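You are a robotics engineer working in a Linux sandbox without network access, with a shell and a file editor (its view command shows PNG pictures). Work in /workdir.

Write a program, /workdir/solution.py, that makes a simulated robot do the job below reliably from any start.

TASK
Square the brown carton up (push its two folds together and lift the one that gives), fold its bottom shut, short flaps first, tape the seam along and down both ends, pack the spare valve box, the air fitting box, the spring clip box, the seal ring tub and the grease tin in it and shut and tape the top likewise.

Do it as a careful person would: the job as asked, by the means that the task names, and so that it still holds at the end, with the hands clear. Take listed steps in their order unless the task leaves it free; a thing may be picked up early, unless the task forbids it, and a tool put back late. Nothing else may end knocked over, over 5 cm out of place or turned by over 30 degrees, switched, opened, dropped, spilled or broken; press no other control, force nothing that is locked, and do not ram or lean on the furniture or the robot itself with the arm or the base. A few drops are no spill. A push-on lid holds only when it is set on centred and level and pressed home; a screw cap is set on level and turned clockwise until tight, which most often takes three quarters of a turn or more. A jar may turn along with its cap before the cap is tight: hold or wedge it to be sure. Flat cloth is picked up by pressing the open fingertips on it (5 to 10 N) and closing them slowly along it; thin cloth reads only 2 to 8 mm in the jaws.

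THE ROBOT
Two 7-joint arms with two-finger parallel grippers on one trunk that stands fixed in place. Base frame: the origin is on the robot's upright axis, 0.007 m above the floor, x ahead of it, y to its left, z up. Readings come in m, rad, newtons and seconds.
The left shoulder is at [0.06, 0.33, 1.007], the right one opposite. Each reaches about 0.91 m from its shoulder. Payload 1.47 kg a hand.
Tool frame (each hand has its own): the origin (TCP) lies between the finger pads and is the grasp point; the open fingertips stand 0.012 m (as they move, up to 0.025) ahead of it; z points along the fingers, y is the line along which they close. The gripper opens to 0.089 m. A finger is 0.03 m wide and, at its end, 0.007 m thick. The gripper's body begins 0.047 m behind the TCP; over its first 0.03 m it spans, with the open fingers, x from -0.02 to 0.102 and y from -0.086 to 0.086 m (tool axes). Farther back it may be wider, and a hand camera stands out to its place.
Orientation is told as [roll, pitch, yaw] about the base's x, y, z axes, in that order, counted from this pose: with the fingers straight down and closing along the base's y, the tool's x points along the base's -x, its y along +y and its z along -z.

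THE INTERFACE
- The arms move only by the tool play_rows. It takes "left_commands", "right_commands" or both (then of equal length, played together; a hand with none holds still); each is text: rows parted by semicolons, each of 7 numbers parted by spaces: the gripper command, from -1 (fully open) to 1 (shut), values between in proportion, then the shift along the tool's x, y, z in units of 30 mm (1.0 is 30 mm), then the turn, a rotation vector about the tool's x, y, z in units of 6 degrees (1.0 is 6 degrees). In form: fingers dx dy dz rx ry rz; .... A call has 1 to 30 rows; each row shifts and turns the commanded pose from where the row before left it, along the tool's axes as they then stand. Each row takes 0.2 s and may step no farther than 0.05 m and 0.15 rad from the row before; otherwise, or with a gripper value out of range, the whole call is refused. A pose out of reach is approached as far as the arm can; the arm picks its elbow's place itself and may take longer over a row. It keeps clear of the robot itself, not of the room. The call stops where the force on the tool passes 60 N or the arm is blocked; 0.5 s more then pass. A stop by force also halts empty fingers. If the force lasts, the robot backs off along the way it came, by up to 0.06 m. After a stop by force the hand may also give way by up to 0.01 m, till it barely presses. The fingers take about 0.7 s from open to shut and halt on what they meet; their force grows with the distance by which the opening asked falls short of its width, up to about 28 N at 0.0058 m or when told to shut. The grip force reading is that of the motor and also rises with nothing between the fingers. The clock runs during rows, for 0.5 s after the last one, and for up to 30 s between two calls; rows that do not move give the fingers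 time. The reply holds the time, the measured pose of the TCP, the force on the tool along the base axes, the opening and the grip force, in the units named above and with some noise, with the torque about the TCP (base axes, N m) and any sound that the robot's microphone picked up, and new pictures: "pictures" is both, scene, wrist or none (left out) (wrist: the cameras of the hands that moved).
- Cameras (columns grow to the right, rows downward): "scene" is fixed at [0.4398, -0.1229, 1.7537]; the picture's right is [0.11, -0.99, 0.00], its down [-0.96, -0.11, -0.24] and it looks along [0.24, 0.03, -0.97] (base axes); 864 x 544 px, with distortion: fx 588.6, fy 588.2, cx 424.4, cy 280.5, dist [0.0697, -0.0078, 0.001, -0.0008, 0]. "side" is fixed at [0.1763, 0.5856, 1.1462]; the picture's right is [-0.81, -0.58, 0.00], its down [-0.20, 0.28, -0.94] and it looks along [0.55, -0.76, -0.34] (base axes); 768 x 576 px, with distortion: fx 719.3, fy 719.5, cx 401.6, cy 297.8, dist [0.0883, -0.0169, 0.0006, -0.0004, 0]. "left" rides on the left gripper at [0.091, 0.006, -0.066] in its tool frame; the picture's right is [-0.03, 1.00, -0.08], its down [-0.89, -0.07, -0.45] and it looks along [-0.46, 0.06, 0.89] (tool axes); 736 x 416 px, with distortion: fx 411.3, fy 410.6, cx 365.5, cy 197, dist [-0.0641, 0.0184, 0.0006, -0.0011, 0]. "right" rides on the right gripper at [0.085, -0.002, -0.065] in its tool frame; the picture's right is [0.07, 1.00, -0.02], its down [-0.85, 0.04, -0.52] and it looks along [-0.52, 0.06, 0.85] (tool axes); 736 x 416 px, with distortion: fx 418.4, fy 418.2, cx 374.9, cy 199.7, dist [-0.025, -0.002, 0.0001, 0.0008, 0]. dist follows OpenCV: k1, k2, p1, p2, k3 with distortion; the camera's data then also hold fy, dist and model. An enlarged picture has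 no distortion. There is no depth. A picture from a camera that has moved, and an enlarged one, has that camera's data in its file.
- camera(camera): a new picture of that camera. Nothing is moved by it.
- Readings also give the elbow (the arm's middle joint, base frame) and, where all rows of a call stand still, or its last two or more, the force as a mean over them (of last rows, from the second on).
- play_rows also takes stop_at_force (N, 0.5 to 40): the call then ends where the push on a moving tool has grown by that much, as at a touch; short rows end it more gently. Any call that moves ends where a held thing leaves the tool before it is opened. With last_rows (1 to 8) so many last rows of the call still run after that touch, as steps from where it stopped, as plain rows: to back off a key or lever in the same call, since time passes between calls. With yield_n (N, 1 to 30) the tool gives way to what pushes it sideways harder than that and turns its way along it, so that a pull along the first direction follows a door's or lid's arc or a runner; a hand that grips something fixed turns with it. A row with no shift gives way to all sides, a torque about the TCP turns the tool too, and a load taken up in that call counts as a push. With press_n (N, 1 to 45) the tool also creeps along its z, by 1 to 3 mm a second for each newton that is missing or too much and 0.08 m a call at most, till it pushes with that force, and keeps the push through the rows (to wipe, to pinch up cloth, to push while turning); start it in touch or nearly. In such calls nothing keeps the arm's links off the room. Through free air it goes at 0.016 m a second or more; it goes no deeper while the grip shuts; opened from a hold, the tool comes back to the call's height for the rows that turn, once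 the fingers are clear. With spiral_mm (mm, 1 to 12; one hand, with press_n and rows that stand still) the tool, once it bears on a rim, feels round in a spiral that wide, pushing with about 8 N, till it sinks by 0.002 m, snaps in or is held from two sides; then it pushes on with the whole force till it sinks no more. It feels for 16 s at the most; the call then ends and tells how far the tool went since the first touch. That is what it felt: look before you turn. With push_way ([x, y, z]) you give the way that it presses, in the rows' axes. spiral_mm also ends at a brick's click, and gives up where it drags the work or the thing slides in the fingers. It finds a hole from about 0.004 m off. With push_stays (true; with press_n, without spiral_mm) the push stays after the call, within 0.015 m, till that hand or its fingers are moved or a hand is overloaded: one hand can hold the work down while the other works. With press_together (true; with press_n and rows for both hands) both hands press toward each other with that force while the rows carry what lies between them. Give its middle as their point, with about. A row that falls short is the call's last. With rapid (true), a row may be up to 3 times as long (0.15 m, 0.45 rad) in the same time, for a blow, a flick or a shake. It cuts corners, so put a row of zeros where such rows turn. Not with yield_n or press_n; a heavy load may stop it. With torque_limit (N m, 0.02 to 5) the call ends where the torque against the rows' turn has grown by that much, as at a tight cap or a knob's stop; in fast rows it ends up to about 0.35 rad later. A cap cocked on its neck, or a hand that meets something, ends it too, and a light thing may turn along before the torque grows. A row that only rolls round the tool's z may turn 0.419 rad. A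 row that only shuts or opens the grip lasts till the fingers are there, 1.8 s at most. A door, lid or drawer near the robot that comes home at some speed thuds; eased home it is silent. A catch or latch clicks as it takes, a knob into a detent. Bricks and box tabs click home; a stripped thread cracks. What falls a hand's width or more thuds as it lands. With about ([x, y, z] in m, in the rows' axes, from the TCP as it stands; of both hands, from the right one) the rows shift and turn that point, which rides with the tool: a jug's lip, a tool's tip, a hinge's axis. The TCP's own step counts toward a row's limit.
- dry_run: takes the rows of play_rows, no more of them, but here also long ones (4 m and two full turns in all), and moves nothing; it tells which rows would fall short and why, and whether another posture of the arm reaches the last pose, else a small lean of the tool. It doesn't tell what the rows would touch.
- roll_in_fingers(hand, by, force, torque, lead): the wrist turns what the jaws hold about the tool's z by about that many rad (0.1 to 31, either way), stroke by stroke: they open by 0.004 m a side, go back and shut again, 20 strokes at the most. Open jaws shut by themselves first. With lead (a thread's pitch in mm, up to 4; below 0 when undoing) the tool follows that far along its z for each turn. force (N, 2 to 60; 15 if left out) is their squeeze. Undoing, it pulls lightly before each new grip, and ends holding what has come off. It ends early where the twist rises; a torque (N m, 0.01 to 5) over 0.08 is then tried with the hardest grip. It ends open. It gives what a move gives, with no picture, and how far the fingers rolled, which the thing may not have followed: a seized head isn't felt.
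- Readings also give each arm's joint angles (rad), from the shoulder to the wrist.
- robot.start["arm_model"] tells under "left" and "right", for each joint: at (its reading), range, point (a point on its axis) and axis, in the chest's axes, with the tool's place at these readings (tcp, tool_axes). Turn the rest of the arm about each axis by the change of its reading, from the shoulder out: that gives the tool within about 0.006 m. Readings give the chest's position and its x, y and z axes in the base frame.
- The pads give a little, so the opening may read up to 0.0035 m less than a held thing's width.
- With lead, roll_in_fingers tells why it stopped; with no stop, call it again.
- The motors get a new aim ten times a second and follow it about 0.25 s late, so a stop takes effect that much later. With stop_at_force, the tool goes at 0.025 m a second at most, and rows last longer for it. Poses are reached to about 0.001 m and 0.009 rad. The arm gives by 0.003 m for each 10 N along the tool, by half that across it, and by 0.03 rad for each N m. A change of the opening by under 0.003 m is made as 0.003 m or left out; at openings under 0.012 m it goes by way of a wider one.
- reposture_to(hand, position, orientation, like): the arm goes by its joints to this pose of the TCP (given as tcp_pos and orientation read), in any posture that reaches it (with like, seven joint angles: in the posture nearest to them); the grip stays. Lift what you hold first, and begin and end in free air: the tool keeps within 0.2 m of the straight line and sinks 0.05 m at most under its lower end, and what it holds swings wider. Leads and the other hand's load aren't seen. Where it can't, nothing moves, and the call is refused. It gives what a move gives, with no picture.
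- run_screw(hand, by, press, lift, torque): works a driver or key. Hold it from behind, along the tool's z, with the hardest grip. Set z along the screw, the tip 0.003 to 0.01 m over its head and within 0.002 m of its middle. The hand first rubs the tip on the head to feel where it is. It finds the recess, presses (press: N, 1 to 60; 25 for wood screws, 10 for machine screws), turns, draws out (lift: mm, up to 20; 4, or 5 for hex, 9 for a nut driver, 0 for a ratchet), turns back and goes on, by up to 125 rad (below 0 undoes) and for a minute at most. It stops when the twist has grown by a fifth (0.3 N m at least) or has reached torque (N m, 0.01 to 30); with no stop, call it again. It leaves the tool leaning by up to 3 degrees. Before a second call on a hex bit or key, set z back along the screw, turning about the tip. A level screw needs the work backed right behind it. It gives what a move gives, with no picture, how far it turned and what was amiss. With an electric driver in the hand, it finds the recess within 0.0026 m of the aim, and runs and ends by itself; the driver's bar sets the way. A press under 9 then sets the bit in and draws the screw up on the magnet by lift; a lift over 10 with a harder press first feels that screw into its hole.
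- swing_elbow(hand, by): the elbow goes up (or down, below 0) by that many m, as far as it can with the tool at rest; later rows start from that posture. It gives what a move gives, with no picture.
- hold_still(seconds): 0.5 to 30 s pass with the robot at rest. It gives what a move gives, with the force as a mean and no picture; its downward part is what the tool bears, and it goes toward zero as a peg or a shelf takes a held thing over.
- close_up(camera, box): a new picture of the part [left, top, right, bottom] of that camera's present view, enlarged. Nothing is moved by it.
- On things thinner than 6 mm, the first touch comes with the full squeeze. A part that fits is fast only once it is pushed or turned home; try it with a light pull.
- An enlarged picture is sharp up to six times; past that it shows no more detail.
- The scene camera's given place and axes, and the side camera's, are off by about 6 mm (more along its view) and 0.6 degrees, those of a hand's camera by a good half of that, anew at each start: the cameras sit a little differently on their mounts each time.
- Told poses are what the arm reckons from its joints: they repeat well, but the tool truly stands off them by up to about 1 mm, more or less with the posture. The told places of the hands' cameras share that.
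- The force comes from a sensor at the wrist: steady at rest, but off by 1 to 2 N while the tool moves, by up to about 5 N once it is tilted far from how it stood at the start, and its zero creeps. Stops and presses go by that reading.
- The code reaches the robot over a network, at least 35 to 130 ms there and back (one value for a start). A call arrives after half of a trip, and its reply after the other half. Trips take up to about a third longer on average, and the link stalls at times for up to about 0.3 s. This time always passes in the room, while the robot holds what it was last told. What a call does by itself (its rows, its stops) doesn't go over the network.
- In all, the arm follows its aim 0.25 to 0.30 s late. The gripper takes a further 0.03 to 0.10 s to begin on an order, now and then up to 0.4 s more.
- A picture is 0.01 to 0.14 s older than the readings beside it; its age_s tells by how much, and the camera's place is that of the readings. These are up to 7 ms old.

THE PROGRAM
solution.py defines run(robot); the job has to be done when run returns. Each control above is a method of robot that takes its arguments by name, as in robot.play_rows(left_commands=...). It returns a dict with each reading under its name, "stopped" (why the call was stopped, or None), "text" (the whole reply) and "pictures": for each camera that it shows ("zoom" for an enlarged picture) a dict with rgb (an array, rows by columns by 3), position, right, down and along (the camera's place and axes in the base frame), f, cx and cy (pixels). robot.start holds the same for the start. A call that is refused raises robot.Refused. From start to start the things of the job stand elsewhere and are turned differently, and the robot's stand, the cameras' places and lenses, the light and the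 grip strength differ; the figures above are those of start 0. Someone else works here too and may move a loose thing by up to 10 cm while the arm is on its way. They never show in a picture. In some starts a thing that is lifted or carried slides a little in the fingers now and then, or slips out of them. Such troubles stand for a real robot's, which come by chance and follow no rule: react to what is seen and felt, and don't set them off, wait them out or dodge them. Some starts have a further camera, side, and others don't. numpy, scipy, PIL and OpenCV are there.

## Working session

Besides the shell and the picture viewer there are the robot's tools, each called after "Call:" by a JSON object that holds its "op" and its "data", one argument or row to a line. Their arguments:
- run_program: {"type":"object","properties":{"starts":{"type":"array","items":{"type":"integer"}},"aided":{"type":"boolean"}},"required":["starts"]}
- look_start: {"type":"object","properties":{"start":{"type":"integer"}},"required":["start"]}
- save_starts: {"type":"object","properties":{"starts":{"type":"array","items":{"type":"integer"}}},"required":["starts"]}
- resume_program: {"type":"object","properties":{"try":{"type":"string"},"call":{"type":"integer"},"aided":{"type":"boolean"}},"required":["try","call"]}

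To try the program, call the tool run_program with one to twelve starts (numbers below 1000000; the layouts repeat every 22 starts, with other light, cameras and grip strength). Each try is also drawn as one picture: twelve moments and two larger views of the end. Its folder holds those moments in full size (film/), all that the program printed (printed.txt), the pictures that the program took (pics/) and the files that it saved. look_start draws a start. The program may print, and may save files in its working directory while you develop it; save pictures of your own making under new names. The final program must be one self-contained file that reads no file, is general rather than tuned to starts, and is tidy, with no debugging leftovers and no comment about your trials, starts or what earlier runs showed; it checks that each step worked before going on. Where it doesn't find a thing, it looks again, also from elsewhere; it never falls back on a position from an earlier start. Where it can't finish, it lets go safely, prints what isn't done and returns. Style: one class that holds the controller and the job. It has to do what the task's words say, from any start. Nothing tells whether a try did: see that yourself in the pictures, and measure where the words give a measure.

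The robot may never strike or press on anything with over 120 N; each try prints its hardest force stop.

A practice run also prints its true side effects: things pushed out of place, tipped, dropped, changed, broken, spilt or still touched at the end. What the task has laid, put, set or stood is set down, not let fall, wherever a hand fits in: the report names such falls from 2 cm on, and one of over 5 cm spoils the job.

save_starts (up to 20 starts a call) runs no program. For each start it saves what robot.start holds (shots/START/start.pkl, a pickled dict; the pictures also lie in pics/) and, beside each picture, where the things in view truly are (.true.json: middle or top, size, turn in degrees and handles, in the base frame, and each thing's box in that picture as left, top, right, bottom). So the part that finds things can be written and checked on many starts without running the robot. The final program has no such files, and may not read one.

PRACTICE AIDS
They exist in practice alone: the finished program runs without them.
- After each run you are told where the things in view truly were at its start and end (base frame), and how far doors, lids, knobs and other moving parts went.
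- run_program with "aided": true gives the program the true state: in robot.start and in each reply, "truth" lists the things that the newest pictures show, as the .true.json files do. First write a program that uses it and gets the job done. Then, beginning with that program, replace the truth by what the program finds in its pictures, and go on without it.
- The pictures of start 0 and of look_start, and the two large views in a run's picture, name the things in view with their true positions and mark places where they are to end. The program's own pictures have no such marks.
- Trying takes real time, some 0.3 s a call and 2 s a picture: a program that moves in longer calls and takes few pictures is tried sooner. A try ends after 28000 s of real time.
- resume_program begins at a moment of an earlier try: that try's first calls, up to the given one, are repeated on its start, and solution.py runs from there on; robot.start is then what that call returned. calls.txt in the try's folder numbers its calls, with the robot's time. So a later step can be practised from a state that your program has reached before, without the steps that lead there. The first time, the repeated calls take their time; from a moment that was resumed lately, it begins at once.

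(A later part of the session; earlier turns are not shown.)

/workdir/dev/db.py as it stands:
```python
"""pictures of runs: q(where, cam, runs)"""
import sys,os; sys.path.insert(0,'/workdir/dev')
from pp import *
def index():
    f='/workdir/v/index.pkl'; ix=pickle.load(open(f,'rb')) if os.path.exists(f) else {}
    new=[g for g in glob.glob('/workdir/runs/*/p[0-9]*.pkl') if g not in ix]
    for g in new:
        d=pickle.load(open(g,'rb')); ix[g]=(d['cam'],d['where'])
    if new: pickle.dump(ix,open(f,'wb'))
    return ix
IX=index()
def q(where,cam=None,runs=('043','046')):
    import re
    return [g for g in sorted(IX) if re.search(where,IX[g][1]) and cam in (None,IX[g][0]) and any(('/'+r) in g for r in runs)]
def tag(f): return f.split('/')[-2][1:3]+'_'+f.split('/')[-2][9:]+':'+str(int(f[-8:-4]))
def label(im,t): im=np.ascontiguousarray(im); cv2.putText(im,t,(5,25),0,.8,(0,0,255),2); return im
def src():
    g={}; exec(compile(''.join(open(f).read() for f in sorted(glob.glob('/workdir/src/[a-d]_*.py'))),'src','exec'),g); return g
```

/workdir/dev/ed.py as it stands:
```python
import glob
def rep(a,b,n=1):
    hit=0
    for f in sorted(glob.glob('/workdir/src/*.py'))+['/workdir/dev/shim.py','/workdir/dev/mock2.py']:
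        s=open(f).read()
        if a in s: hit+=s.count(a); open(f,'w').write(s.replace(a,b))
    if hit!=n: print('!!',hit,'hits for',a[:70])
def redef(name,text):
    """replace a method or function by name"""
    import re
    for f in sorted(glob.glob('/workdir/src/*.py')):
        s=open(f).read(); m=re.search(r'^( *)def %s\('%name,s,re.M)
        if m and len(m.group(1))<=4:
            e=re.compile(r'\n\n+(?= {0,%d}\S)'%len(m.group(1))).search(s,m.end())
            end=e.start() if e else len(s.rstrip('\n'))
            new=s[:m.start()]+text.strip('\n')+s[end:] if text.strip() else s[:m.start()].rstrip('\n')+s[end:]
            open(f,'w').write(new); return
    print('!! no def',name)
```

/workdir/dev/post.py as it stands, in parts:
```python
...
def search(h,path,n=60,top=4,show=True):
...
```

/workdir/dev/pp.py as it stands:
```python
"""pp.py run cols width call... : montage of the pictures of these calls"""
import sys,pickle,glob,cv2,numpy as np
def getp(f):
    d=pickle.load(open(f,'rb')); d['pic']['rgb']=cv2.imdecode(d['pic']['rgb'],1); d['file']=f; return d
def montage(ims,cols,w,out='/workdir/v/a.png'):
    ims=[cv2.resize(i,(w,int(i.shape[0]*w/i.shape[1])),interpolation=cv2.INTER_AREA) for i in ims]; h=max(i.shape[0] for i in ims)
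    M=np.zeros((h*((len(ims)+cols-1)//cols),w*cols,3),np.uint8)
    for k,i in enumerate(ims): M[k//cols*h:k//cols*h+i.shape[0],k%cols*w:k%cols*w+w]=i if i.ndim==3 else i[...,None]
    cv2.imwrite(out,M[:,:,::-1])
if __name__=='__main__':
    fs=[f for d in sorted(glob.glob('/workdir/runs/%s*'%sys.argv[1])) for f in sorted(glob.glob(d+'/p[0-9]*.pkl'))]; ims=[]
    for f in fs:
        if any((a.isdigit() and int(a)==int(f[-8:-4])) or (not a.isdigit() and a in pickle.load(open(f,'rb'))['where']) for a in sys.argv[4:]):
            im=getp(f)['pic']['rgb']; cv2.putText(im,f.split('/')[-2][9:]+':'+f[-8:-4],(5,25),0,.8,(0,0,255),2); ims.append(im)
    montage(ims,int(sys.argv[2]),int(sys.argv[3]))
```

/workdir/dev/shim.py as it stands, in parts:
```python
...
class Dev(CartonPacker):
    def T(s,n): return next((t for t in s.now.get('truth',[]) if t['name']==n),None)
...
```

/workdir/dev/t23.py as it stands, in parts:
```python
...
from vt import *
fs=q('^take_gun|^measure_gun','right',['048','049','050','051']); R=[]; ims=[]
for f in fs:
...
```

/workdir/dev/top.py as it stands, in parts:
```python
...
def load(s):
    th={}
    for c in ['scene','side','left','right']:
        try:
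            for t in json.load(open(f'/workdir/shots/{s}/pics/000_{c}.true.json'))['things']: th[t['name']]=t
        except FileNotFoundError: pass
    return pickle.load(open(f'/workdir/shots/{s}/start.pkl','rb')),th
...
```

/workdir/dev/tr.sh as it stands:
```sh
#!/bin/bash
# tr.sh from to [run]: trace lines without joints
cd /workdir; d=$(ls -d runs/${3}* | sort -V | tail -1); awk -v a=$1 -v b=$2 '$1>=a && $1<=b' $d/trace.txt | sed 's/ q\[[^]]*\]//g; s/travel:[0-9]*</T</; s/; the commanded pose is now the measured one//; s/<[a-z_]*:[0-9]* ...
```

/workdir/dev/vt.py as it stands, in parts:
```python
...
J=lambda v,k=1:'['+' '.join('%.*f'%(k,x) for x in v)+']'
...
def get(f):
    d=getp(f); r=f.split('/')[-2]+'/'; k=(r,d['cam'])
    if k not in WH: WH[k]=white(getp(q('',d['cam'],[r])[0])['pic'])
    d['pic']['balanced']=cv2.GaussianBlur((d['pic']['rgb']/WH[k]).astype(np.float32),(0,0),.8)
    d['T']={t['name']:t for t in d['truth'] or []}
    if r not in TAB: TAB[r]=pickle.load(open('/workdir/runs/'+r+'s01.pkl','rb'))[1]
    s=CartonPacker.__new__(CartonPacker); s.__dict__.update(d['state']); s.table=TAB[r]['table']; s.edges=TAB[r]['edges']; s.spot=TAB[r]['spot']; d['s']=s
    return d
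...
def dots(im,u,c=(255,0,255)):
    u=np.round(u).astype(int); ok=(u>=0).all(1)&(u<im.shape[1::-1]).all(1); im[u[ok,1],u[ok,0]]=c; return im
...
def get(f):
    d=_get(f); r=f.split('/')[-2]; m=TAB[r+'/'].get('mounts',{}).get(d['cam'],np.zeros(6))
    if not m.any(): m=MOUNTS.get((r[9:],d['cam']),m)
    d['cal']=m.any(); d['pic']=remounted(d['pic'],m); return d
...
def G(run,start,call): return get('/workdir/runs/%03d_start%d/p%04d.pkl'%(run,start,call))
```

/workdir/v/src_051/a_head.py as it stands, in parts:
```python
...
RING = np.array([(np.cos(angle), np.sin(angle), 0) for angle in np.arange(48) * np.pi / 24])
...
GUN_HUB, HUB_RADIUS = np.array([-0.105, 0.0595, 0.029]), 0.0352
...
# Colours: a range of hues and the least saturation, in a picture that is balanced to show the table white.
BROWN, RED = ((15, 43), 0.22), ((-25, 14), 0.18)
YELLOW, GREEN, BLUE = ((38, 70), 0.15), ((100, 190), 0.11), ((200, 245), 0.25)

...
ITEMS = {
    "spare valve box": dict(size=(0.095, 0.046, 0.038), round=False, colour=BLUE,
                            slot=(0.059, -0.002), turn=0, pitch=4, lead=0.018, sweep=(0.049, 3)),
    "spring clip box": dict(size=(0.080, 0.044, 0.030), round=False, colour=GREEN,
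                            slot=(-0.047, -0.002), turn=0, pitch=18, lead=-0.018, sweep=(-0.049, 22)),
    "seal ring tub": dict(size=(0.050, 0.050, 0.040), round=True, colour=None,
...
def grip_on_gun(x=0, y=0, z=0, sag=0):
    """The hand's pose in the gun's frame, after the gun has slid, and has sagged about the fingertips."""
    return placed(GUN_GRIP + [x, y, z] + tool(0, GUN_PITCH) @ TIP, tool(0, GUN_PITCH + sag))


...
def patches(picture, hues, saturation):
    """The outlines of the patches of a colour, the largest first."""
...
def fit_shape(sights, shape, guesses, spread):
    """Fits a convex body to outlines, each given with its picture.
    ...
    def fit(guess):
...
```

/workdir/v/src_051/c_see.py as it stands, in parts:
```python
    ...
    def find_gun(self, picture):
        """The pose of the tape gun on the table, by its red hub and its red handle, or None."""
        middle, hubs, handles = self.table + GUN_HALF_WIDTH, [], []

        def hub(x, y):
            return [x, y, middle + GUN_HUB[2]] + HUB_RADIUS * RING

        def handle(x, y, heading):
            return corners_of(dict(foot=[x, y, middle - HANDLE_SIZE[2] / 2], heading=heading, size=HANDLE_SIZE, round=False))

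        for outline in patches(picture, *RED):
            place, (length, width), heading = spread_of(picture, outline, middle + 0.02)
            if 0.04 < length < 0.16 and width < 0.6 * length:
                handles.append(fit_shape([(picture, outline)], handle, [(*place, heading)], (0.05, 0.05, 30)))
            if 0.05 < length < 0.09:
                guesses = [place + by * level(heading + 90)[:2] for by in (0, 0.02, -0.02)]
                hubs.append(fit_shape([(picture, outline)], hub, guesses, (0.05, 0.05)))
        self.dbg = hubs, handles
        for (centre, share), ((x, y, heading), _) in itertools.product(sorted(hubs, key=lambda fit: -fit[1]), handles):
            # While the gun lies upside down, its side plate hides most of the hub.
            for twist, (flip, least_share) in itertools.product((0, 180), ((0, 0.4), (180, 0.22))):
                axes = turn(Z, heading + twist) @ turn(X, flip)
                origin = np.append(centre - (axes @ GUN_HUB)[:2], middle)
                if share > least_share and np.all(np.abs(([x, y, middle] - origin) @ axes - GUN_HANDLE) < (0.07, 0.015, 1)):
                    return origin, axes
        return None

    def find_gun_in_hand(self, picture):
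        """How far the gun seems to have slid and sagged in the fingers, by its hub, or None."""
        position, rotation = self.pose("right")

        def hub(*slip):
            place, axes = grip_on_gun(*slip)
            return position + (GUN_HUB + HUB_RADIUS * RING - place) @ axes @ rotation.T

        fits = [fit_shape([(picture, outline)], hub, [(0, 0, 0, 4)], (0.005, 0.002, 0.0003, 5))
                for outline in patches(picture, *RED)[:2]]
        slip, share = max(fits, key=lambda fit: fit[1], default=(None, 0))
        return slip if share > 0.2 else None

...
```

```bash
cd /workdir && python3 - <<'E'
import sys; sys.path.insert(0,'dev')
from ed import *
rep('BROWN, RED = ((15, 43), 0.22), ((-25, 14), 0.18)','BROWN, RED = ((15, 47), 0.22), ((-45, 18), 0.18)')
rep('((38, 70), 0.15), ((100, 190), 0.11), ((200, 245), 0.25)','((37, 85), 0.15), ((100, 195), 0.11), ((200, 250), 0.25)')
E
python3 dev/t26.py new 050 051; cat > dev/t27.py <<'E'
import pickle,numpy as np,sys
np.set_printoptions(precision=1,suppress=True)
a,b=(pickle.load(open('v/reg_%s.pkl'%n,'rb')) for n in sys.argv[1:3])
for k in a:
    if k in b and ((a[k] is None)!=(b[k] is None) or a[k] is not None and np.abs(a[k]-b[k])[:4 if k[1]=='inhand' else 3].max()>1.2): print(k,a[k],b[k])
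E
python3 dev/t27.py old new
```

```text
708 3
('50_125:396', 'gun') [ 886.7 -620.6  -23.5    1. ] [ 886.9 -619.1  -23.5    1. ]
('50_127:168', 'gun') [ 923.1 -414.2   66.9    1. ] [ 921.5 -417.1   66.9    1. ]
('50_128:135', 'gun') [ 801.7 -718.9  -33.7    1. ] [ 801.5 -721.4  -33.7    1. ]
('50_128:195', 'gun') [ 800.6 -722.3  -33.7    1. ] [ 800.7 -717.9  -33.7    1. ]
('50_128:633', 'inhand') [ 1.2  0.6 -0.1  1.5] [ 0.5  0.6  1.1 -0. ]
('50_128:853', 'inhand') [ 1.3  0.5 -0.4  1.5] [0.7 0.5 0.6 0.2]
('50_129:44', 'gun') [ 917.1 -558.6   22.7    1. ] [ 913.2 -558.5   22.7    1. ]
('50_131:103', 'gun') [ 837.8 -468.8  -11.6    1. ] [ 836.2 -470.6  -12.7    1. ]
('50_131:127', 'gun') [ 752.9 -344.6  -18.8    1. ] [ 761.  -336.6  -13.2    1. ]
('50_131:139', 'gun') [ 696.1 -291.7  -26.5    1. ] [ 718.5 -272.2  -12.4    1. ]
('50_131:198', 'gun') [ 694.8 -284.   -21.3    1. ] [ 694.4 -287.3  -21.2    1. ]
('50_131:225', 'gun') [ 692.8 -206.9  -19.6    1. ] [ 691.5 -207.4  -19.7    1. ]
('50_134:274', 'inhand') [ 0.7  0.5 -0.4 -0.7] [-0.4  0.6  2.  -2.7]
('50_134:515', 'inhand') [ 0.1  0.8 -0.7 -1. ] [-0.7  0.8  1.5 -2.8]
('50_136:81', 'gun') [ 864.6 -660.8    0.     1. ] [ 864.2 -662.7   -0.1    1. ]
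('50_136:97', 'gun') [ 865.4 -659.8    0.5    1. ] [ 865.1 -661.4    0.5    1. ]
('51_128:109', 'gun') [ 800.8 -721.4  -33.8    1. ] [ 800.7 -720.1  -33.9    1. ]
('51_128:190', 'gun') [ 797.1 -720.6  -34.3    1. ] None
('51_128:194', 'inhand') [ 0.4  0.6 -0.5  1.5] [-0.3  0.7  0.5  0.1]
('51_129:117', 'gun') [ 916.4 -557.3   22.3    1. ] [ 915.8 -560.8   22.2    1. ]
('51_129:133', 'gun') [ 915.3 -558.9   22.3    1. ] [ 913.6 -561.3   22.2    1. ]
('51_131:399', 'inhand') [ 0.8 -1.3  2.2  1.4] [ 1.6 -1.3  0.9  2. ]
('51_131:403', 'inhand') [17.  -5.4  0.3 32.5] [ 1.1 -1.1  3.1  2.2]
('51_132:44', 'gun') [ 859.1 -644.7  -20.8    1. ] [ 859.4 -647.5  -20.8    1. ]
('51_133:196', 'inhand') [-0.4  0.4  2.   0.7] [-0.8  0.4  3.8 -0.7]
('51_137:389', 'inhand') [ 0.4 -0.8  5.8  1.6] [ 2.6 -0.8  2.9  4.2]
('51_137:393', 'inhand') [ 1.2 -0.7  5.6  1.9] [3.4 2.1 1.2 2.6]
```

```bash
cd /workdir && cat > dev/t28.py <<'E'
import sys; sys.path.insert(0,'dev')
from vt import *
ims=[]
for r,st,c in ((51,131,403),(51,137,393),(50,134,274)):
    d=G(r,st,c); p=d['pic']
    for up in (11,14,18):
        im=p['rgb'].copy()
        for o in patches(p,(-45,up),.18)[:2]: dots(im,o,(0,255,255)); dots(im,o+1,(0,255,255))
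        ims.append(label(im,'%d %d'%(st,up)))
montage(ims,3,520)
E
grep -n "def montage" -A8 dev/pp.py; python3 dev/t28.py
```

```text
5:def montage(ims,cols,w,out='/workdir/v/a.png'):
6-    ims=[cv2.resize(i,(w,int(i.shape[0]*w/i.shape[1])),interpolation=cv2.INTER_AREA) for i in ims]; h=max(i.shape[0] for i in ims)
7-    M=np.zeros((h*((len(ims)+cols-1)//cols),w*cols,3),np.uint8)
8-    for k,i in enumerate(ims): M[k//cols*h:k//cols*h+i.shape[0],k%cols*w:k%cols*w+w]=i if i.ndim==3 else i[...,None]
9-    cv2.imwrite(out,M[:,:,::-1])
10-if __name__=='__main__':
11-    fs=[f for d in sorted(glob.glob('/workdir/runs/%s*'%sys.argv[1])) for f in sorted(glob.glob(d+'/p[0-9]*.pkl'))]; ims=[]
12-    for f in fs:
13-        if any((a.isdigit() and int(a)==int(f[-8:-4])) or (not a.isdigit() and a in pickle.load(open(f,'rb'))['where']) for a in sys.argv[4:]):
```

View /workdir/v/a.png

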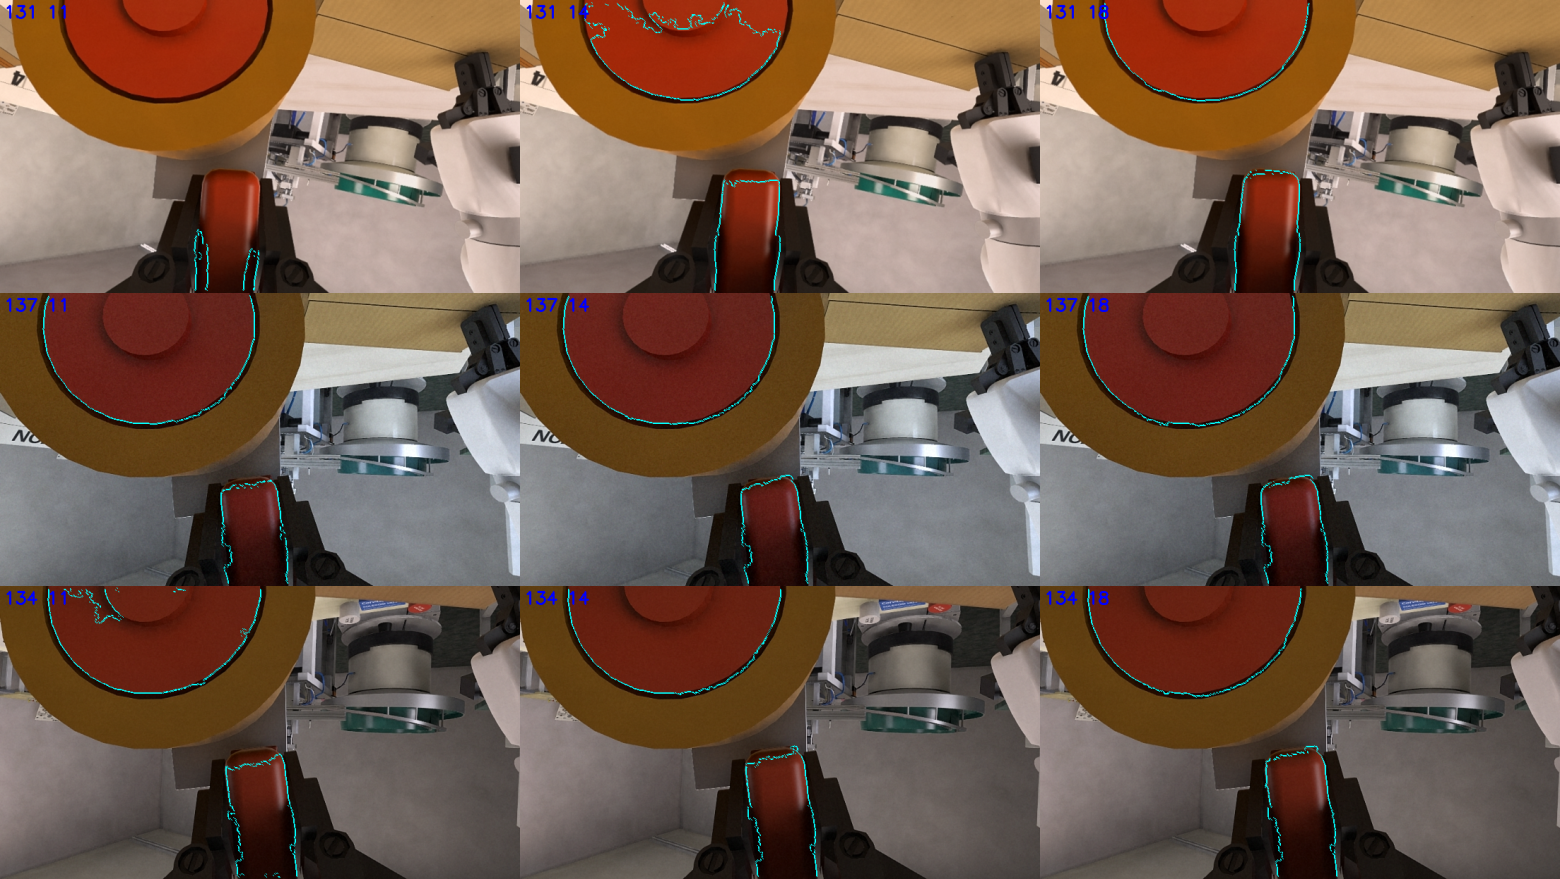

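```bash
cd /workdir && python3 - <<'E'
import sys; sys.path.insert(0,'dev')
from ed import *
rep('BROWN, RED = ((15, 47), 0.22), ((-45, 18), 0.18)','BROWN, RED = ((15, 47), 0.22), ((-45, 15), 0.18)')
rep('''((100, 195), 0.11), ((200, 250), 0.25)
''','''((100, 195), 0.11), ((200, 250), 0.25)
GUN_REDS = [((-45, hue), 0.18) for hue in (11, 16, 21)]  # where its red ends and its tape's brown begins is in doubt
''')
rep('''        for outline in patches(picture, *RED):
            place,''','''        for outline in (outline for red in GUN_REDS for outline in patches(picture, *red)):
            place,''')
rep('''        for (centre, share), ((x, y, heading), _) in itertools.product(sorted(hubs, key=lambda fit: -fit[1]), handles):
''','''        hubs, handles = (sorted(fits, key=lambda fit: -fit[1]) for fits in (hubs, handles))
        for (centre, share), ((x, y, heading), _) in itertools.product(hubs, handles):
''')
rep('''                for outline in patches(picture, *RED)[:2]]
        slip, share = max(fits, key=lambda fit: fit[1], default=(None, 0))
''','''                for red in GUN_REDS for outline in patches(picture, *red)[:2]]
        slip, share = max(fits, key=lambda fit: fit[1], default=(None, 0))
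        self.dbg = share
''')
E
time python3 dev/t26.py new 050 051; python3 dev/t27.py old new
```

```text
708 2
('50_126:44', 'gun') [ 849.4 -609.8   20.5    1. ] [ 848.3 -607.5   20.5    1. ]
('50_127:168', 'gun') [ 923.1 -414.2   66.9    1. ] [ 922.7 -416.3   66.9    1. ]
('50_128:46', 'gun') [ 801.5 -721.6  -33.8    1. ] [ 801.2 -718.2  -33.9    1. ]
('50_128:418', 'gun') [ 801.4 -719.8  -33.8    1. ] [ 801.  -721.5  -33.8    1. ]
('50_128:480', 'gun') [ 802.  -721.2  -33.7    1. ] [ 801.9 -719.7  -33.7    1. ]
('50_129:44', 'gun') [ 917.1 -558.6   22.7    1. ] [ 914.1 -559.2   22.7    1. ]
('50_131:103', 'gun') [ 837.8 -468.8  -11.6    1. ] [ 836.4 -470.8  -12.8    1. ]
('50_131:127', 'gun') [ 752.9 -344.6  -18.8    1. ] [ 761.2 -336.4  -13.1    1. ]
('50_131:139', 'gun') [ 696.1 -291.7  -26.5    1. ] [ 719.9 -271.6  -12.2    1. ]
('50_131:156', 'gun') [ 677.9 -546.2  -30.9    1. ] [ 678.8 -544.6  -30.9    1. ]
('50_131:198', 'gun') [ 694.8 -284.   -21.3    1. ] [ 694.1 -287.3  -21.2    1. ]
('50_134:511', 'inhand') [-1.8  1.7 -0.3 -3.1] [ 0.3  1.5 -1.6 -0.4]
('50_134:515', 'inhand') [ 0.1  0.8 -0.7 -1. ] [18.2 -5.9  0.3 31.1]
('50_136:81', 'gun') [ 864.6 -660.8    0.     1. ] [ 864.  -662.8   -0.1    1. ]
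('50_136:97', 'gun') [ 865.4 -659.8    0.5    1. ] [ 864.6 -661.9    0.5    1. ]
('51_128:93', 'gun') [ 800.9 -722.1  -33.9    1. ] [ 801.1 -720.7  -33.8    1. ]
('51_128:426', 'gun') [ 808.2 -723.   -32.9    1. ] [ 807.9 -724.3  -32.9    1. ]
('51_128:489', 'gun') [ 803.6 -719.5  -33.9    1. ] [ 804.3 -721.6  -33.9    1. ]
('51_129:117', 'gun') [ 916.4 -557.3   22.3    1. ] [ 916.9 -559.    22.3    1. ]
('51_131:403', 'inhand') [17.  -5.4  0.3 32.5] [ 1.8 -1.1  2.6  3. ]
('51_132:44', 'gun') [ 859.1 -644.7  -20.8    1. ] [ 858.4 -648.3  -20.7    1. ]
('51_132:103', 'gun') [ 858.5 -648.1  -20.8    1. ] [ 858.6 -645.   -20.8    1. ]
('51_132:188', 'inhand') [ 1.5 -0.2  1.   0.8] [ 2.4  0.2 -0.3  1. ]
('51_132:192', 'inhand') [ 0.6 -0.2  2.2 -0. ] [1.9 0.1 0.7 1. ]
('51_132:411', 'gun') [ 862.3 -645.5  -20.6    1. ] [ 862.7 -644.   -20.5    1. ]
('51_132:417', 'inhand') [ 0.4 -0.3  0.8  0.2] [ 1.4  0.  -0.4  0.5]
('51_132:421', 'inhand') [-0.2 -0.4  2.1  0.1] [ 1.  -0.2  0.7  1.1]
('51_132:472', 'gun') [ 859.6 -649.3  -21.2    1. ] [ 859.9 -647.5  -21.2    1. ]
('51_133:419', 'inhand') [-0.3 -0.3  1.8  0.1] [-0.5 -0.3  3.6 -1.2]
('51_137:383', 'gun') [ 903.9 -556.5   31.6    1. ] [ 902.1 -556.    31.6    1. ]
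('51_137:445', 'gun') [ 904.5 -558.5   31.1    1. ] [ 903.2 -559.8   31.1    1. ]
('51_138:433', 'gun') [ 903.2 -591.4   11.3    1. ] [ 903.5 -590.2   11.3    1. ]
real	1m55.444s
user	3m42.531s
sys	0m1.590s
```

```bash
cd /workdir && cat > dev/t29.py <<'E'
import sys; sys.path.insert(0,'dev')
from vt import *
def roller(slip):
    p,a=grip_on_gun(*slip); p0,a0=grip_on_gun(); return (p0+a0@a.T@-p)*1e3
last=None
for f in q('^take_gun|^measure_gun','right',('049','050','051')):
    d=get(f); p=d['pic']; position,rotation=d['pose']['right']
    def hub(*slip):
        place, axes = grip_on_gun(*slip)
        return position + (GUN_HUB + HUB_RADIUS * RING - place) @ axes @ rotation.T
    F=[max([fit_shape([(p,o)],hub,[(0,0,0,4)],(.005,.002,.0003,5)) for o in patches(p,*red)[:2]],key=lambda x:x[1],default=(np.zeros(4),0)) for red in GUN_REDS]
    F=[x for x in F if x[1]>.2]; R=np.array([roller(x[0]) for x in F])
    if not len(F) or np.ptp(R,axis=0).max()>3: print(tag(f),d['where'][:4],*['%s %s %.2f |'%(J(x[0]*[1e3,1e3,1e3,1],0),J(r,0),x[1]) for x,r in zip(F,R)])
E
python3 dev/t29.py
```

```text
49_111:231 meas [1 -0 2 3] [0 0 -11] 0.43 | [1 -0 2 3] [-0 0 -12] 0.38 | [3 -0 1 5] [-2 0 -17] 0.40 |
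49_111:456 meas [1 0 2 4] [-0 -0 -14] 0.42 | [1 -0 2 5] [-1 0 -16] 0.38 | [3 -0 2 6] [-2 0 -19] 0.41 |
49_112:510 take [0 1 3 2] [0 -1 -10] 0.60 | [1 1 2 3] [-0 -1 -11] 0.57 | [0 1 4 1] [-0 -1 -7] 0.58 |
49_113:205 meas [1 2 4 7] [-1 -2 -27] 0.52 | [2 2 4 8] [-1 -2 -28] 0.52 | [4 2 2 10] [-3 -2 -31] 0.52 |
49_113:418 meas [-0 0 4 7] [0 -0 -26] 0.52 | [0 0 4 7] [0 -0 -26] 0.52 | [2 0 1 9] [-2 -0 -29] 0.52 |
49_116:283 take [2 -0 2 4] [-1 0 -13] 0.49 | [3 -0 1 4] [-2 0 -14] 0.35 | [19 3 -0 3] [-18 -3 -7] 0.21 |
49_116:287 meas [2 1 2 8] [-2 -1 -28] 0.44 | [3 1 3 10] [-3 -1 -32] 0.47 | [3 1 2 9] [-3 -1 -29] 0.51 |
49_116:513 take [1 0 2 3] [-1 -0 -11] 0.49 | [2 0 1 4] [-1 -0 -12] 0.36 | [19 2 -0 2] [-18 -2 -7] 0.21 |
49_117:190 take [-0 0 -0 -0] [0 -0 1] 0.38 | [-2 1 0 -2] [1 -1 6] 0.37 | [-2 0 1 -3] [1 -0 8] 0.34 |
49_117:421 take [1 -0 1 1] [-1 0 -4] 0.39 | [1 -0 1 1] [-1 0 -3] 0.39 | [1 0 1 -0] [-1 -0 -0] 0.37 |
49_117:425 meas [0 -0 1 -0] [-0 0 -1] 0.39 | [-0 1 1 -1] [-0 -1 2] 0.37 | [2 0 1 1] [-1 -0 -3] 0.39 |
49_119:250 take [0 -0 0 0] [-0 0 -1] 0.43 | [-1 -0 1 -2] [1 0 5] 0.41 | [0 -0 -1 -0] [-0 0 2] 0.41 |
49_119:254 meas [-1 1 2 7] [1 -1 -23] 0.44 | [-0 1 2 7] [1 -1 -23] 0.42 | [1 1 1 8] [-1 -1 -26] 0.44 |
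49_119:463 take [-1 0 1 0] [1 -0 -2] 0.42 | [-2 0 1 -2] [2 -0 4] 0.40 | [-2 0 1 -2] [1 -0 4] 0.36 |
49_123:205 take [2 1 2 4] [-1 -1 -15] 0.43 | [2 0 3 5] [-1 -0 -18] 0.42 | [2 1 3 4] [-1 -1 -14] 0.41 |
49_123:209 meas [2 2 1 4] [-2 -2 -13] 0.35 | [3 2 1 5] [-2 -2 -15] 0.36 | [3 1 2 5] [-2 -1 -17] 0.42 |
49_123:421 take [2 1 2 4] [-1 -1 -14] 0.40 | [1 0 3 5] [-1 -0 -17] 0.43 | [2 2 2 3] [-2 -2 -12] 0.38 |
49_123:425 meas [4 -0 3 8] [-3 0 -27] 0.41 | [3 2 1 4] [-2 -2 -15] 0.37 | [3 1 2 4] [-2 -1 -15] 0.40 |
49_124:268 meas [0 -0 3 8] [0 0 -27] 0.40 | [1 2 1 6] [-0 -2 -21] 0.34 | [2 0 2 9] [-2 -0 -29] 0.39 |
49_124:336 meas [2 1 1 7] [-1 -1 -23] 0.34 | [1 1 2 7] [-1 -1 -23] 0.37 | [3 -0 2 9] [-3 0 -30] 0.40 |
49_124:546 take [1 1 2 3] [-1 -1 -10] 0.41 | [1 1 1 2] [-0 -1 -6] 0.39 | [2 0 -0 3] [-2 -0 -10] 0.34 |
49_124:550 meas [2 2 1 8] [-2 -2 -27] 0.35 | [2 1 3 9] [-2 -1 -31] 0.39 | [4 0 2 11] [-4 -0 -35] 0.42 |
50_126:205 take [0 0 -1 -0] [-0 -0 2] 0.46 | [0 0 -1 -0] [-0 -0 2] 0.46 | [0 -0 1 -2] [-1 0 5] 0.36 |
50_126:447 take [0 -0 -1 -1] [-1 0 3] 0.47 | [0 -0 -1 -1] [-1 0 3] 0.47 | [0 -0 1 -3] [-1 0 8] 0.35 |
50_126:451 meas [1 -0 1 6] [-1 0 -20] 0.49 | [2 -0 1 7] [-1 0 -21] 0.50 | [3 -0 -1 8] [-3 0 -24] 0.49 |
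50_127:182 take [0 -0 1 1] [0 0 -3] 0.52 | [0 -0 1 1] [0 0 -2] 0.52 | [0 0 1 -1] [-0 -0 1] 0.48 |
50_127:412 take [-1 -0 0 0] [1 0 -1] 0.51 | [-1 -0 0 0] [1 0 -1] 0.49 | [-1 -0 2 -1] [1 0 3] 0.47 |
50_128:633 take [0 1 1 1] [-0 -1 -4] 0.64 | [1 1 0 1] [-1 -1 -3] 0.59 | [0 1 1 -1] [-1 -1 1] 0.53 |
50_128:853 take [1 0 1 1] [-0 -0 -3] 0.63 | [1 0 -0 1] [-1 -0 -3] 0.59 | [1 1 1 -0] [-1 -1 1] 0.53 |
50_134:270 take [-1 1 0 -3] [0 -1 9] 0.45 | [0 1 -1 -1] [-1 -1 6] 0.47 | [1 1 0 -2] [-1 -1 6] 0.43 |
50_134:274 meas [1 1 -1 -0] [-1 -1 2] 0.49 | [-0 1 2 -3] [-0 -1 6] 0.47 | [0 1 1 -2] [-1 -1 5] 0.47 |
50_134:511 take [0 2 -2 -0] [-0 -2 3] 0.49 | [-2 2 -1 -3] [0 -2 10] 0.45 | [0 1 -0 -2] [-1 -1 6] 0.41 |
50_134:515 meas [18 -6 0 31] [-32 6 -84] 0.53 | [-1 1 1 -3] [-0 -1 7] 0.46 | [-0 1 1 -2] [-1 -1 7] 0.47 |
51_128:194 take [-0 1 0 1] [0 -1 -4] 0.62 | [0 1 -0 1] [0 -1 -3] 0.59 | [0 1 0 -0] [-0 -1 0] 0.48 |
51_128:432 take [1 -0 1 1] [-0 0 -3] 0.64 | [1 -0 -0 1] [-1 0 -4] 0.60 | [1 0 0 -0] [-1 -0 -0] 0.47 |
51_131:178 meas [1 -1 3 2] [-0 1 -9] 0.46 | [2 -1 2 3] [-2 1 -12] 0.47 |
51_133:192 take [-0 1 2 1] [0 -1 -5] 0.52 | [-1 1 2 -0] [1 -1 -1] 0.50 | [-0 1 3 -0] [-0 -1 -1] 0.43 |
51_137:393 meas [1 -1 6 2] [-1 1 -11] 0.56 | [3 2 1 3] [-3 -2 -9] 0.42 | [4 -0 3 4] [-3 0 -14] 0.49 |
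```

```bash
cd /workdir && cat runs/051_start131/log.txt | tail -12; dev/tr.sh 403 445 051_start131 | cut -c1-210
```

```text
STEP 6 pack call 260 t 508
  285 item err spring clip box [-3.6 3.6]
  371 carton 0.4 moved [1.3 1.1] 0.2 share 0.87 err [0.8 -0.4] 0.3
STEP 7 fold_shut call 371 t 710
STEP 8 tape_seam call 388 t 752
  391 carton 0.5 moved [-2.9 0.8] -0.5 share 0.83 err [-0.1 -0.5] -0.1
  393 gun ('[747 -499]', -5, 1)
  395 gun ('[746 -497]', -5, 1)
  399 inhand [0.8 -1.3 2.2 1.4]
  403 inhand [17.0 -5.4 0.3 32.5]
! 419 the roller did not bear on the seam roll_on_seam:1421<lay_strip:1443<tape_seam:1468
Stopped: a move was stopped: stopped in row 1 (right hand): the force on the tool passed its limit at 60 N (the readings are from after the stop); the commanded pose is now the measured one. Not done: tape the top; put the tape gun back
403 777 measure_gun_in_hand:1355 right
404 779 hold_seam:1305 l p[551 -50 894] F[-9.2 6.7 21.4] o0.0/20 
405 782 lay_strip:1433<tape_seam:1468 l p[551 -50 894] F[-9.4 6.8 21.6] o0.0/20 r p[764 -164 1004] F[0.6 -0.1 -4.8] o22.0/28 
406 783 roll_on_wall:1397 l p[551 -50 894] F[-9.3 6.8 21.4] o0.0/20 r p[748 -154 1003] F[0.4 0.2 -4.8] o22.0/29 
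407 784 roll:1425 l p[551 -50 894] F[-9.4 6.9 21.5] o0.0/20 r p[740 -150 1004] F[3.6 -2.1 -4.6] o22.0/28 
408 785 roll:1425 l p[551 -50 894] F[-10.0 7.2 22.1] o0.0/20 r p[736 -148 1005] F[5.5 -2.9 -4.2] o22.0/28 
409 788 roll:1425 l p[551 -50 894] F[-8.8 6.5 21.0] o0.0/20 r p[701 -126 1066] F[0.6 -0.3 -4.9] o22.0/28 
410 789 roll:1425 l p[551 -50 894] F[-9.2 6.8 21.3] o0.0/20 r p[694 -122 1061] F[0.5 0.2 -4.8] o22.0/28 
411 790 roll:1425 l p[551 -50 894] F[-8.9 6.4 21.2] o0.0/20 r p[694 -121 1059] F[0.9 0.7 1.0] o22.0/27 
412 791 roll:1425 l p[551 -50 894] F[-9.0 6.5 21.1] o0.0/20 r p[664 -105 1055] F[0.6 -0.2 -1.7] o22.0/28 
413 792 roll:1425 l p[551 -50 894] F[-8.7 6.4 21.0] o0.0/21 r p[663 -104 1054] F[1.1 1.2 3.2] o22.0/28 
414 795 roll:1425 l p[551 -50 894] F[-8.6 6.4 21.2] o0.0/20 r p[620 -80 1049] F[0.6 0.5 -2.6] o22.0/28 
415 796 roll:1425 l p[551 -50 894] F[-8.5 6.1 21.1] o0.0/20 r p[621 -79 1049] F[0.8 1.9 3.0] o22.0/28 
416 799 lay_strip:1442<tape_seam:1468 l p[629 105 940] F[-0.5 -0.5 -0.6] o0.0/20 
417 801 roll:1425 r p[563 -48 1040] F[0.4 -2.2 -2.3] o22.0/28 
418 802 roll:1425 r p[563 -48 1034] F[-0.6 -2.2 -2.3] o22.0/28 
419 803 roll:1425 r p[563 -48 1030] F[-0.7 -2.4 -1.8] o22.0/27 
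420 803  scene
421 803  side
422 805 let_go:1591 r p[563 -47 1090] F[0.9 0.3 -5.2] o22.0/28 
423 806 let_go:1593 r p[533 -46 1169] F[0.7 0.1 -5.7] o22.0/28 
424 810 T r p[600 -501 1036] F[0.2 -0.3 -6.1] o22.0/28 
425 813 put_gun_back:1388<let_go:1594 r p[704 -513 821] F[0.3 -0.3 -5.1] o22.0/28 
426 815 put_gun_back:1389<let_go:1594 r p[707 -512 816] F[-1.6 -2.4 33.3] o22.0/28 
427 816 fingers:474 r p[709 -514 815] F[-0.5 -0.2 -0.1] o42.8/0 stops so far: 1, the hardest at 60 N | stopped in row 1 (right hand): the force on the tool passed its limit at 60 N (the readings are f
428 819 let_go:1591 r p[700 -510 1097] F[-0.1 -0.6 -2.0] o49.6/0 stops so far: 1, the hardest at 60 N
429 822 T r p[520 -470 1269] F[0.3 -0.1 -1.5] o49.6/0 stops so far: 1, the hardest at 60 N
430 824 let_go:1591 l p[629 104 1100] F[0.0 -0.9 -0.7] o0.0/20 stops so far: 1, the hardest at 60 N
431 826 T l p[520 240 1270] F[-0.8 -0.7 -0.6] o0.0/20 stops so far: 1, the hardest at 60 N
```

```bash
cd /workdir && python3 - <<'E'
import glob,re
for d in sorted(glob.glob('runs/049_*')+glob.glob('runs/05[01]_*')):
    out=[];cur=None
    for l in open(d+'/trace.txt'):
        if 'measure_gun_in_hand' in l: cur=[]; out.append(cur)
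        if cur is not None and ('roll' in l or 'lay_strip' in l):
            m=re.search('heard: ([a-z, ]*)',l)
            s=''.join(x.strip()[0] for x in m.group(1).split(',') if x.strip()) if m else ''
            cur.append(s+('|' if 'lay_strip' in l and ' r p' not in l else ''))
    if len(out)>2 or '131' in d: print(d[5:],[''.join(c) for c in out])
E
```

```text
049_start112 ['||rrrrs||', '||rrrrrrrr||rrrs', '||rrrrrrrrrr||rrsrs']
049_start116 ['||rrrs|||', '||rrrrrrrrr||rrs', '||rsrrrrrrrrr||rrsrs']
049_start120 ['||rrrrrrrrrr||rrs', '||rsrsrrrrrsrrr||rrrsrs', '||rrrrrrrrrr||rrsrs']
049_start124 ['||rrrs||rrs', '||rrrrrrrrrr||rrs', '||rsrrrrrrrrrr||rrsrs']
050_start128 ['||rrrrrr|rrrr||rr', '||rrrrrr|rrrrr||rrrs', '||rrrrr|rrrrr||rr']
050_start131 []
051_start131 ['||rrrrr|rrrrr||rrs', '|||']
```

```bash
cd /workdir && cat > dev/t30.py <<'E'
"""heights at which set_down ended, relative to the previous pose (0.055 above the slot)"""
import glob,re,sys
for d in sorted(sum([glob.glob('runs/%s_*'%r) for r in sys.argv[1:]],[])):
    out=[];prev=None;L=open(d+'/trace.txt').read().split('\n')
    for i,l in enumerate(L):
        m=re.search(r' l p\[(\S+) (\S+) (\S+)\]',l)
        if m and 'set_down' in l and 'put_in' in l and 'fingers' not in l: out.append('%d%s'%(int(m.group(3))-prev+55,'' if 'TOUCH' in l else '?'))
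        if m: prev=int(m.group(3))
    print(d[5:],*out,end=' ; ')
E
python3 dev/t30.py 050 051; echo; dev/tr.sh 362 368 051_start138 | cut -c1-200; grep -n "item err\|^!" runs/051_start138/log.txt;  dev/tr.sh 66 82 051_start129 | cut -c1-160;  dev/tr.sh 76 96 050_start128 | cut -c1-160
```

```text
050_start125 1 0 -5 -2 0 ; 050_start126 0 0 -3 1 0 ; 050_start127 -1 0 1 1 -1 ; 050_start128 2 2 -3 0 1 ; 050_start129 -2 0 -2 -4 0 ; 050_start130 0 0 -4 2 1 ; 050_start131 ; 050_start134 1 0 -5 7 2 ; 050_start136 0 0 -4 1 1 ; 050_start146 1 0 1 1 0 ; 051_start128 0 3 5 0 0 ; 051_start129 1 -1 -4 1 1 ; 051_start131 -1 0 -5 -2 1 ; 051_start132 -1 -4 -3 1 0 ; 051_start133 1 0 -3 0 1 ; 051_start135 -2 -2 -2 0 0 ; 051_start137 -1 0 -4 0 1 ; 051_start138 -1 2 -3 2 35 ; 
362 669 back_up_carton:1520 r p[561 -189 832] F[0.4 -1.1 -0.5] o88.8/0 
363 671 T l p[746 364 889] F[0.2 -0.1 -1.8] o88.8/0 
364 671 look_closely:742 left
365 673 pick:993 l p[772 365 828] F[0.2 -0.7 -0.9] o66.7/0 
366 674 pick:994 l p[772 365 817] F[-0.3 -0.7 0.2] o66.7/0  TOUCH
367 674  scene
368 674  side
3:  39 item err seal ring tub [-5.3 2.6]
7:  97 item err spare valve box [-2.4 -6.3]
31:  297 item err spare valve box [5.5 -1.1]
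32:! 366 the fingers do not get round the air fitting box pick:995<pack_item:1501<pack:1488
66 109 fingers:474 l p[711 119 802] F[-0.3 0.2 0.0] o47.7/0 
67 110 fingers:474 l p[711 119 802] F[-0.4 0.2 -0.1] o39.7/0 
68 111 fingers:474 l p[711 119 802] F[-0.2 0.2 -0.1] o47.7/0 
69 112 fingers:474 l p[711 119 802] F[-0.3 0.3 0.0] o38.4/0 
70 113 fingers:474 l p[711 119 802] F[-0.3 0.2 0.0] o47.7/0 
71 114 fingers:474 l p[711 119 802] F[-0.3 0.2 -0.1] o37.8/0 
72 115 fingers:474 l p[711 119 802] F[-0.2 0.1 0.0] o47.7/0 
73 116 fingers:474 l p[711 119 802] F[-0.4 0.0 -0.1] o33.6/0 
74 117 fingers:474 l p[711 119 802] F[-0.3 0.3 0.0] o39.7/0 
75 118 fingers:474 l p[711 119 802] F[-0.1 0.1 0.0] o32.3/0 
76 119 fingers:474 l p[711 119 802] F[-0.2 0.2 0.0] o39.7/0 
77 120 fingers:474 l p[711 119 802] F[-0.1 0.0 -0.1] o30.4/0 
78 121 fingers:474 l p[711 119 802] F[-0.2 0.3 0.0] o39.7/0 
79 122 fingers:474 l p[711 119 802] F[-0.3 0.2 0.0] o29.4/0 
80 123 fingers:474 l p[711 119 802] F[-0.3 0.1 0.0] o39.7/0 
81 123  scene
82 123  side
76 120 T l p[674 7 905] F[0.4 -0.3 0.1] o88.7/0 
77 120 look_closely:732 left
78 123 pick:983 l p[687 11 832] F[0.4 -0.5 0.1] o60.9/0 
79 125 pick:984 l p[686 11 800] F[0.5 -0.7 -0.1] o60.9/0 
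80 126 fingers:473 l p[687 11 800] F[0.5 -0.5 -0.1] o41.5/0 
81 127 fingers:473 l p[687 11 800] F[0.4 -0.5 -0.1] o49.0/0 
82 128 fingers:473 l p[687 11 800] F[0.4 -0.5 -0.1] o40.8/0 
83 129 fingers:473 l p[687 11 800] F[0.4 -0.6 -0.1] o49.0/0 
84 130 fingers:473 l p[687 11 800] F[0.3 -0.6 -0.1] o39.4/0 
85 131 fingers:473 l p[687 11 800] F[0.4 -0.7 -0.1] o49.0/0 
86 132 fingers:473 l p[687 11 800] F[0.4 -0.6 0.0] o37.7/0 
87 133 fingers:473 l p[687 11 800] F[0.5 -0.5 0.0] o49.0/0 
88 134 fingers:473 l p[687 11 800] F[0.4 -0.5 -0.1] o27.5/0 
89 135 fingers:473 l p[687 11 800] F[0.3 -0.4 0.1] o34.7/0 
90 136 fingers:473 l p[687 11 800] F[0.3 -0.5 -0.1] o26.5/0 
91 137 fingers:473 l p[687 11 800] F[0.4 -0.6 -0.1] o34.7/0 
92 138 fingers:473 l p[687 11 800] F[0.4 -0.6 -0.1] o24.5/0 
93 139 fingers:473 l p[687 11 800] F[0.4 -0.5 -0.1] o34.7/0 
94 140 fingers:473 l p[687 11 800] F[0.5 -0.6 -0.2] o23.5/0 
95 141 fingers:473 l p[687 11 800] F[0.3 -0.6 0.0] o34.7/0 
96 141  scene
```

```bash
cd /workdir && python3 - <<'E'
import sys; sys.path.insert(0,'dev')
from vt import *
for st,a,b in ((129,55,90),(138,360,375)):
    last={}
    for f in q('','left',['051_start%d'%st]):
        n=int(f[-8:-4])
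        if a<=n<=b:
            d=get(f)
            for k in ITEMS:
                if k in d['T']:
                    c=np.array(d['T'][k]['centre'])
                    if k in last and np.linalg.norm(c-last[k])>.002: print(st,n,k,J(last[k]*1e3,0),J(c*1e3,0))
                    last[k]=c
E
```

```text
129 86 spare valve box [714 118 780] [646 113 780]
138 374 air fitting box [790 365 775] [790 426 775]
```

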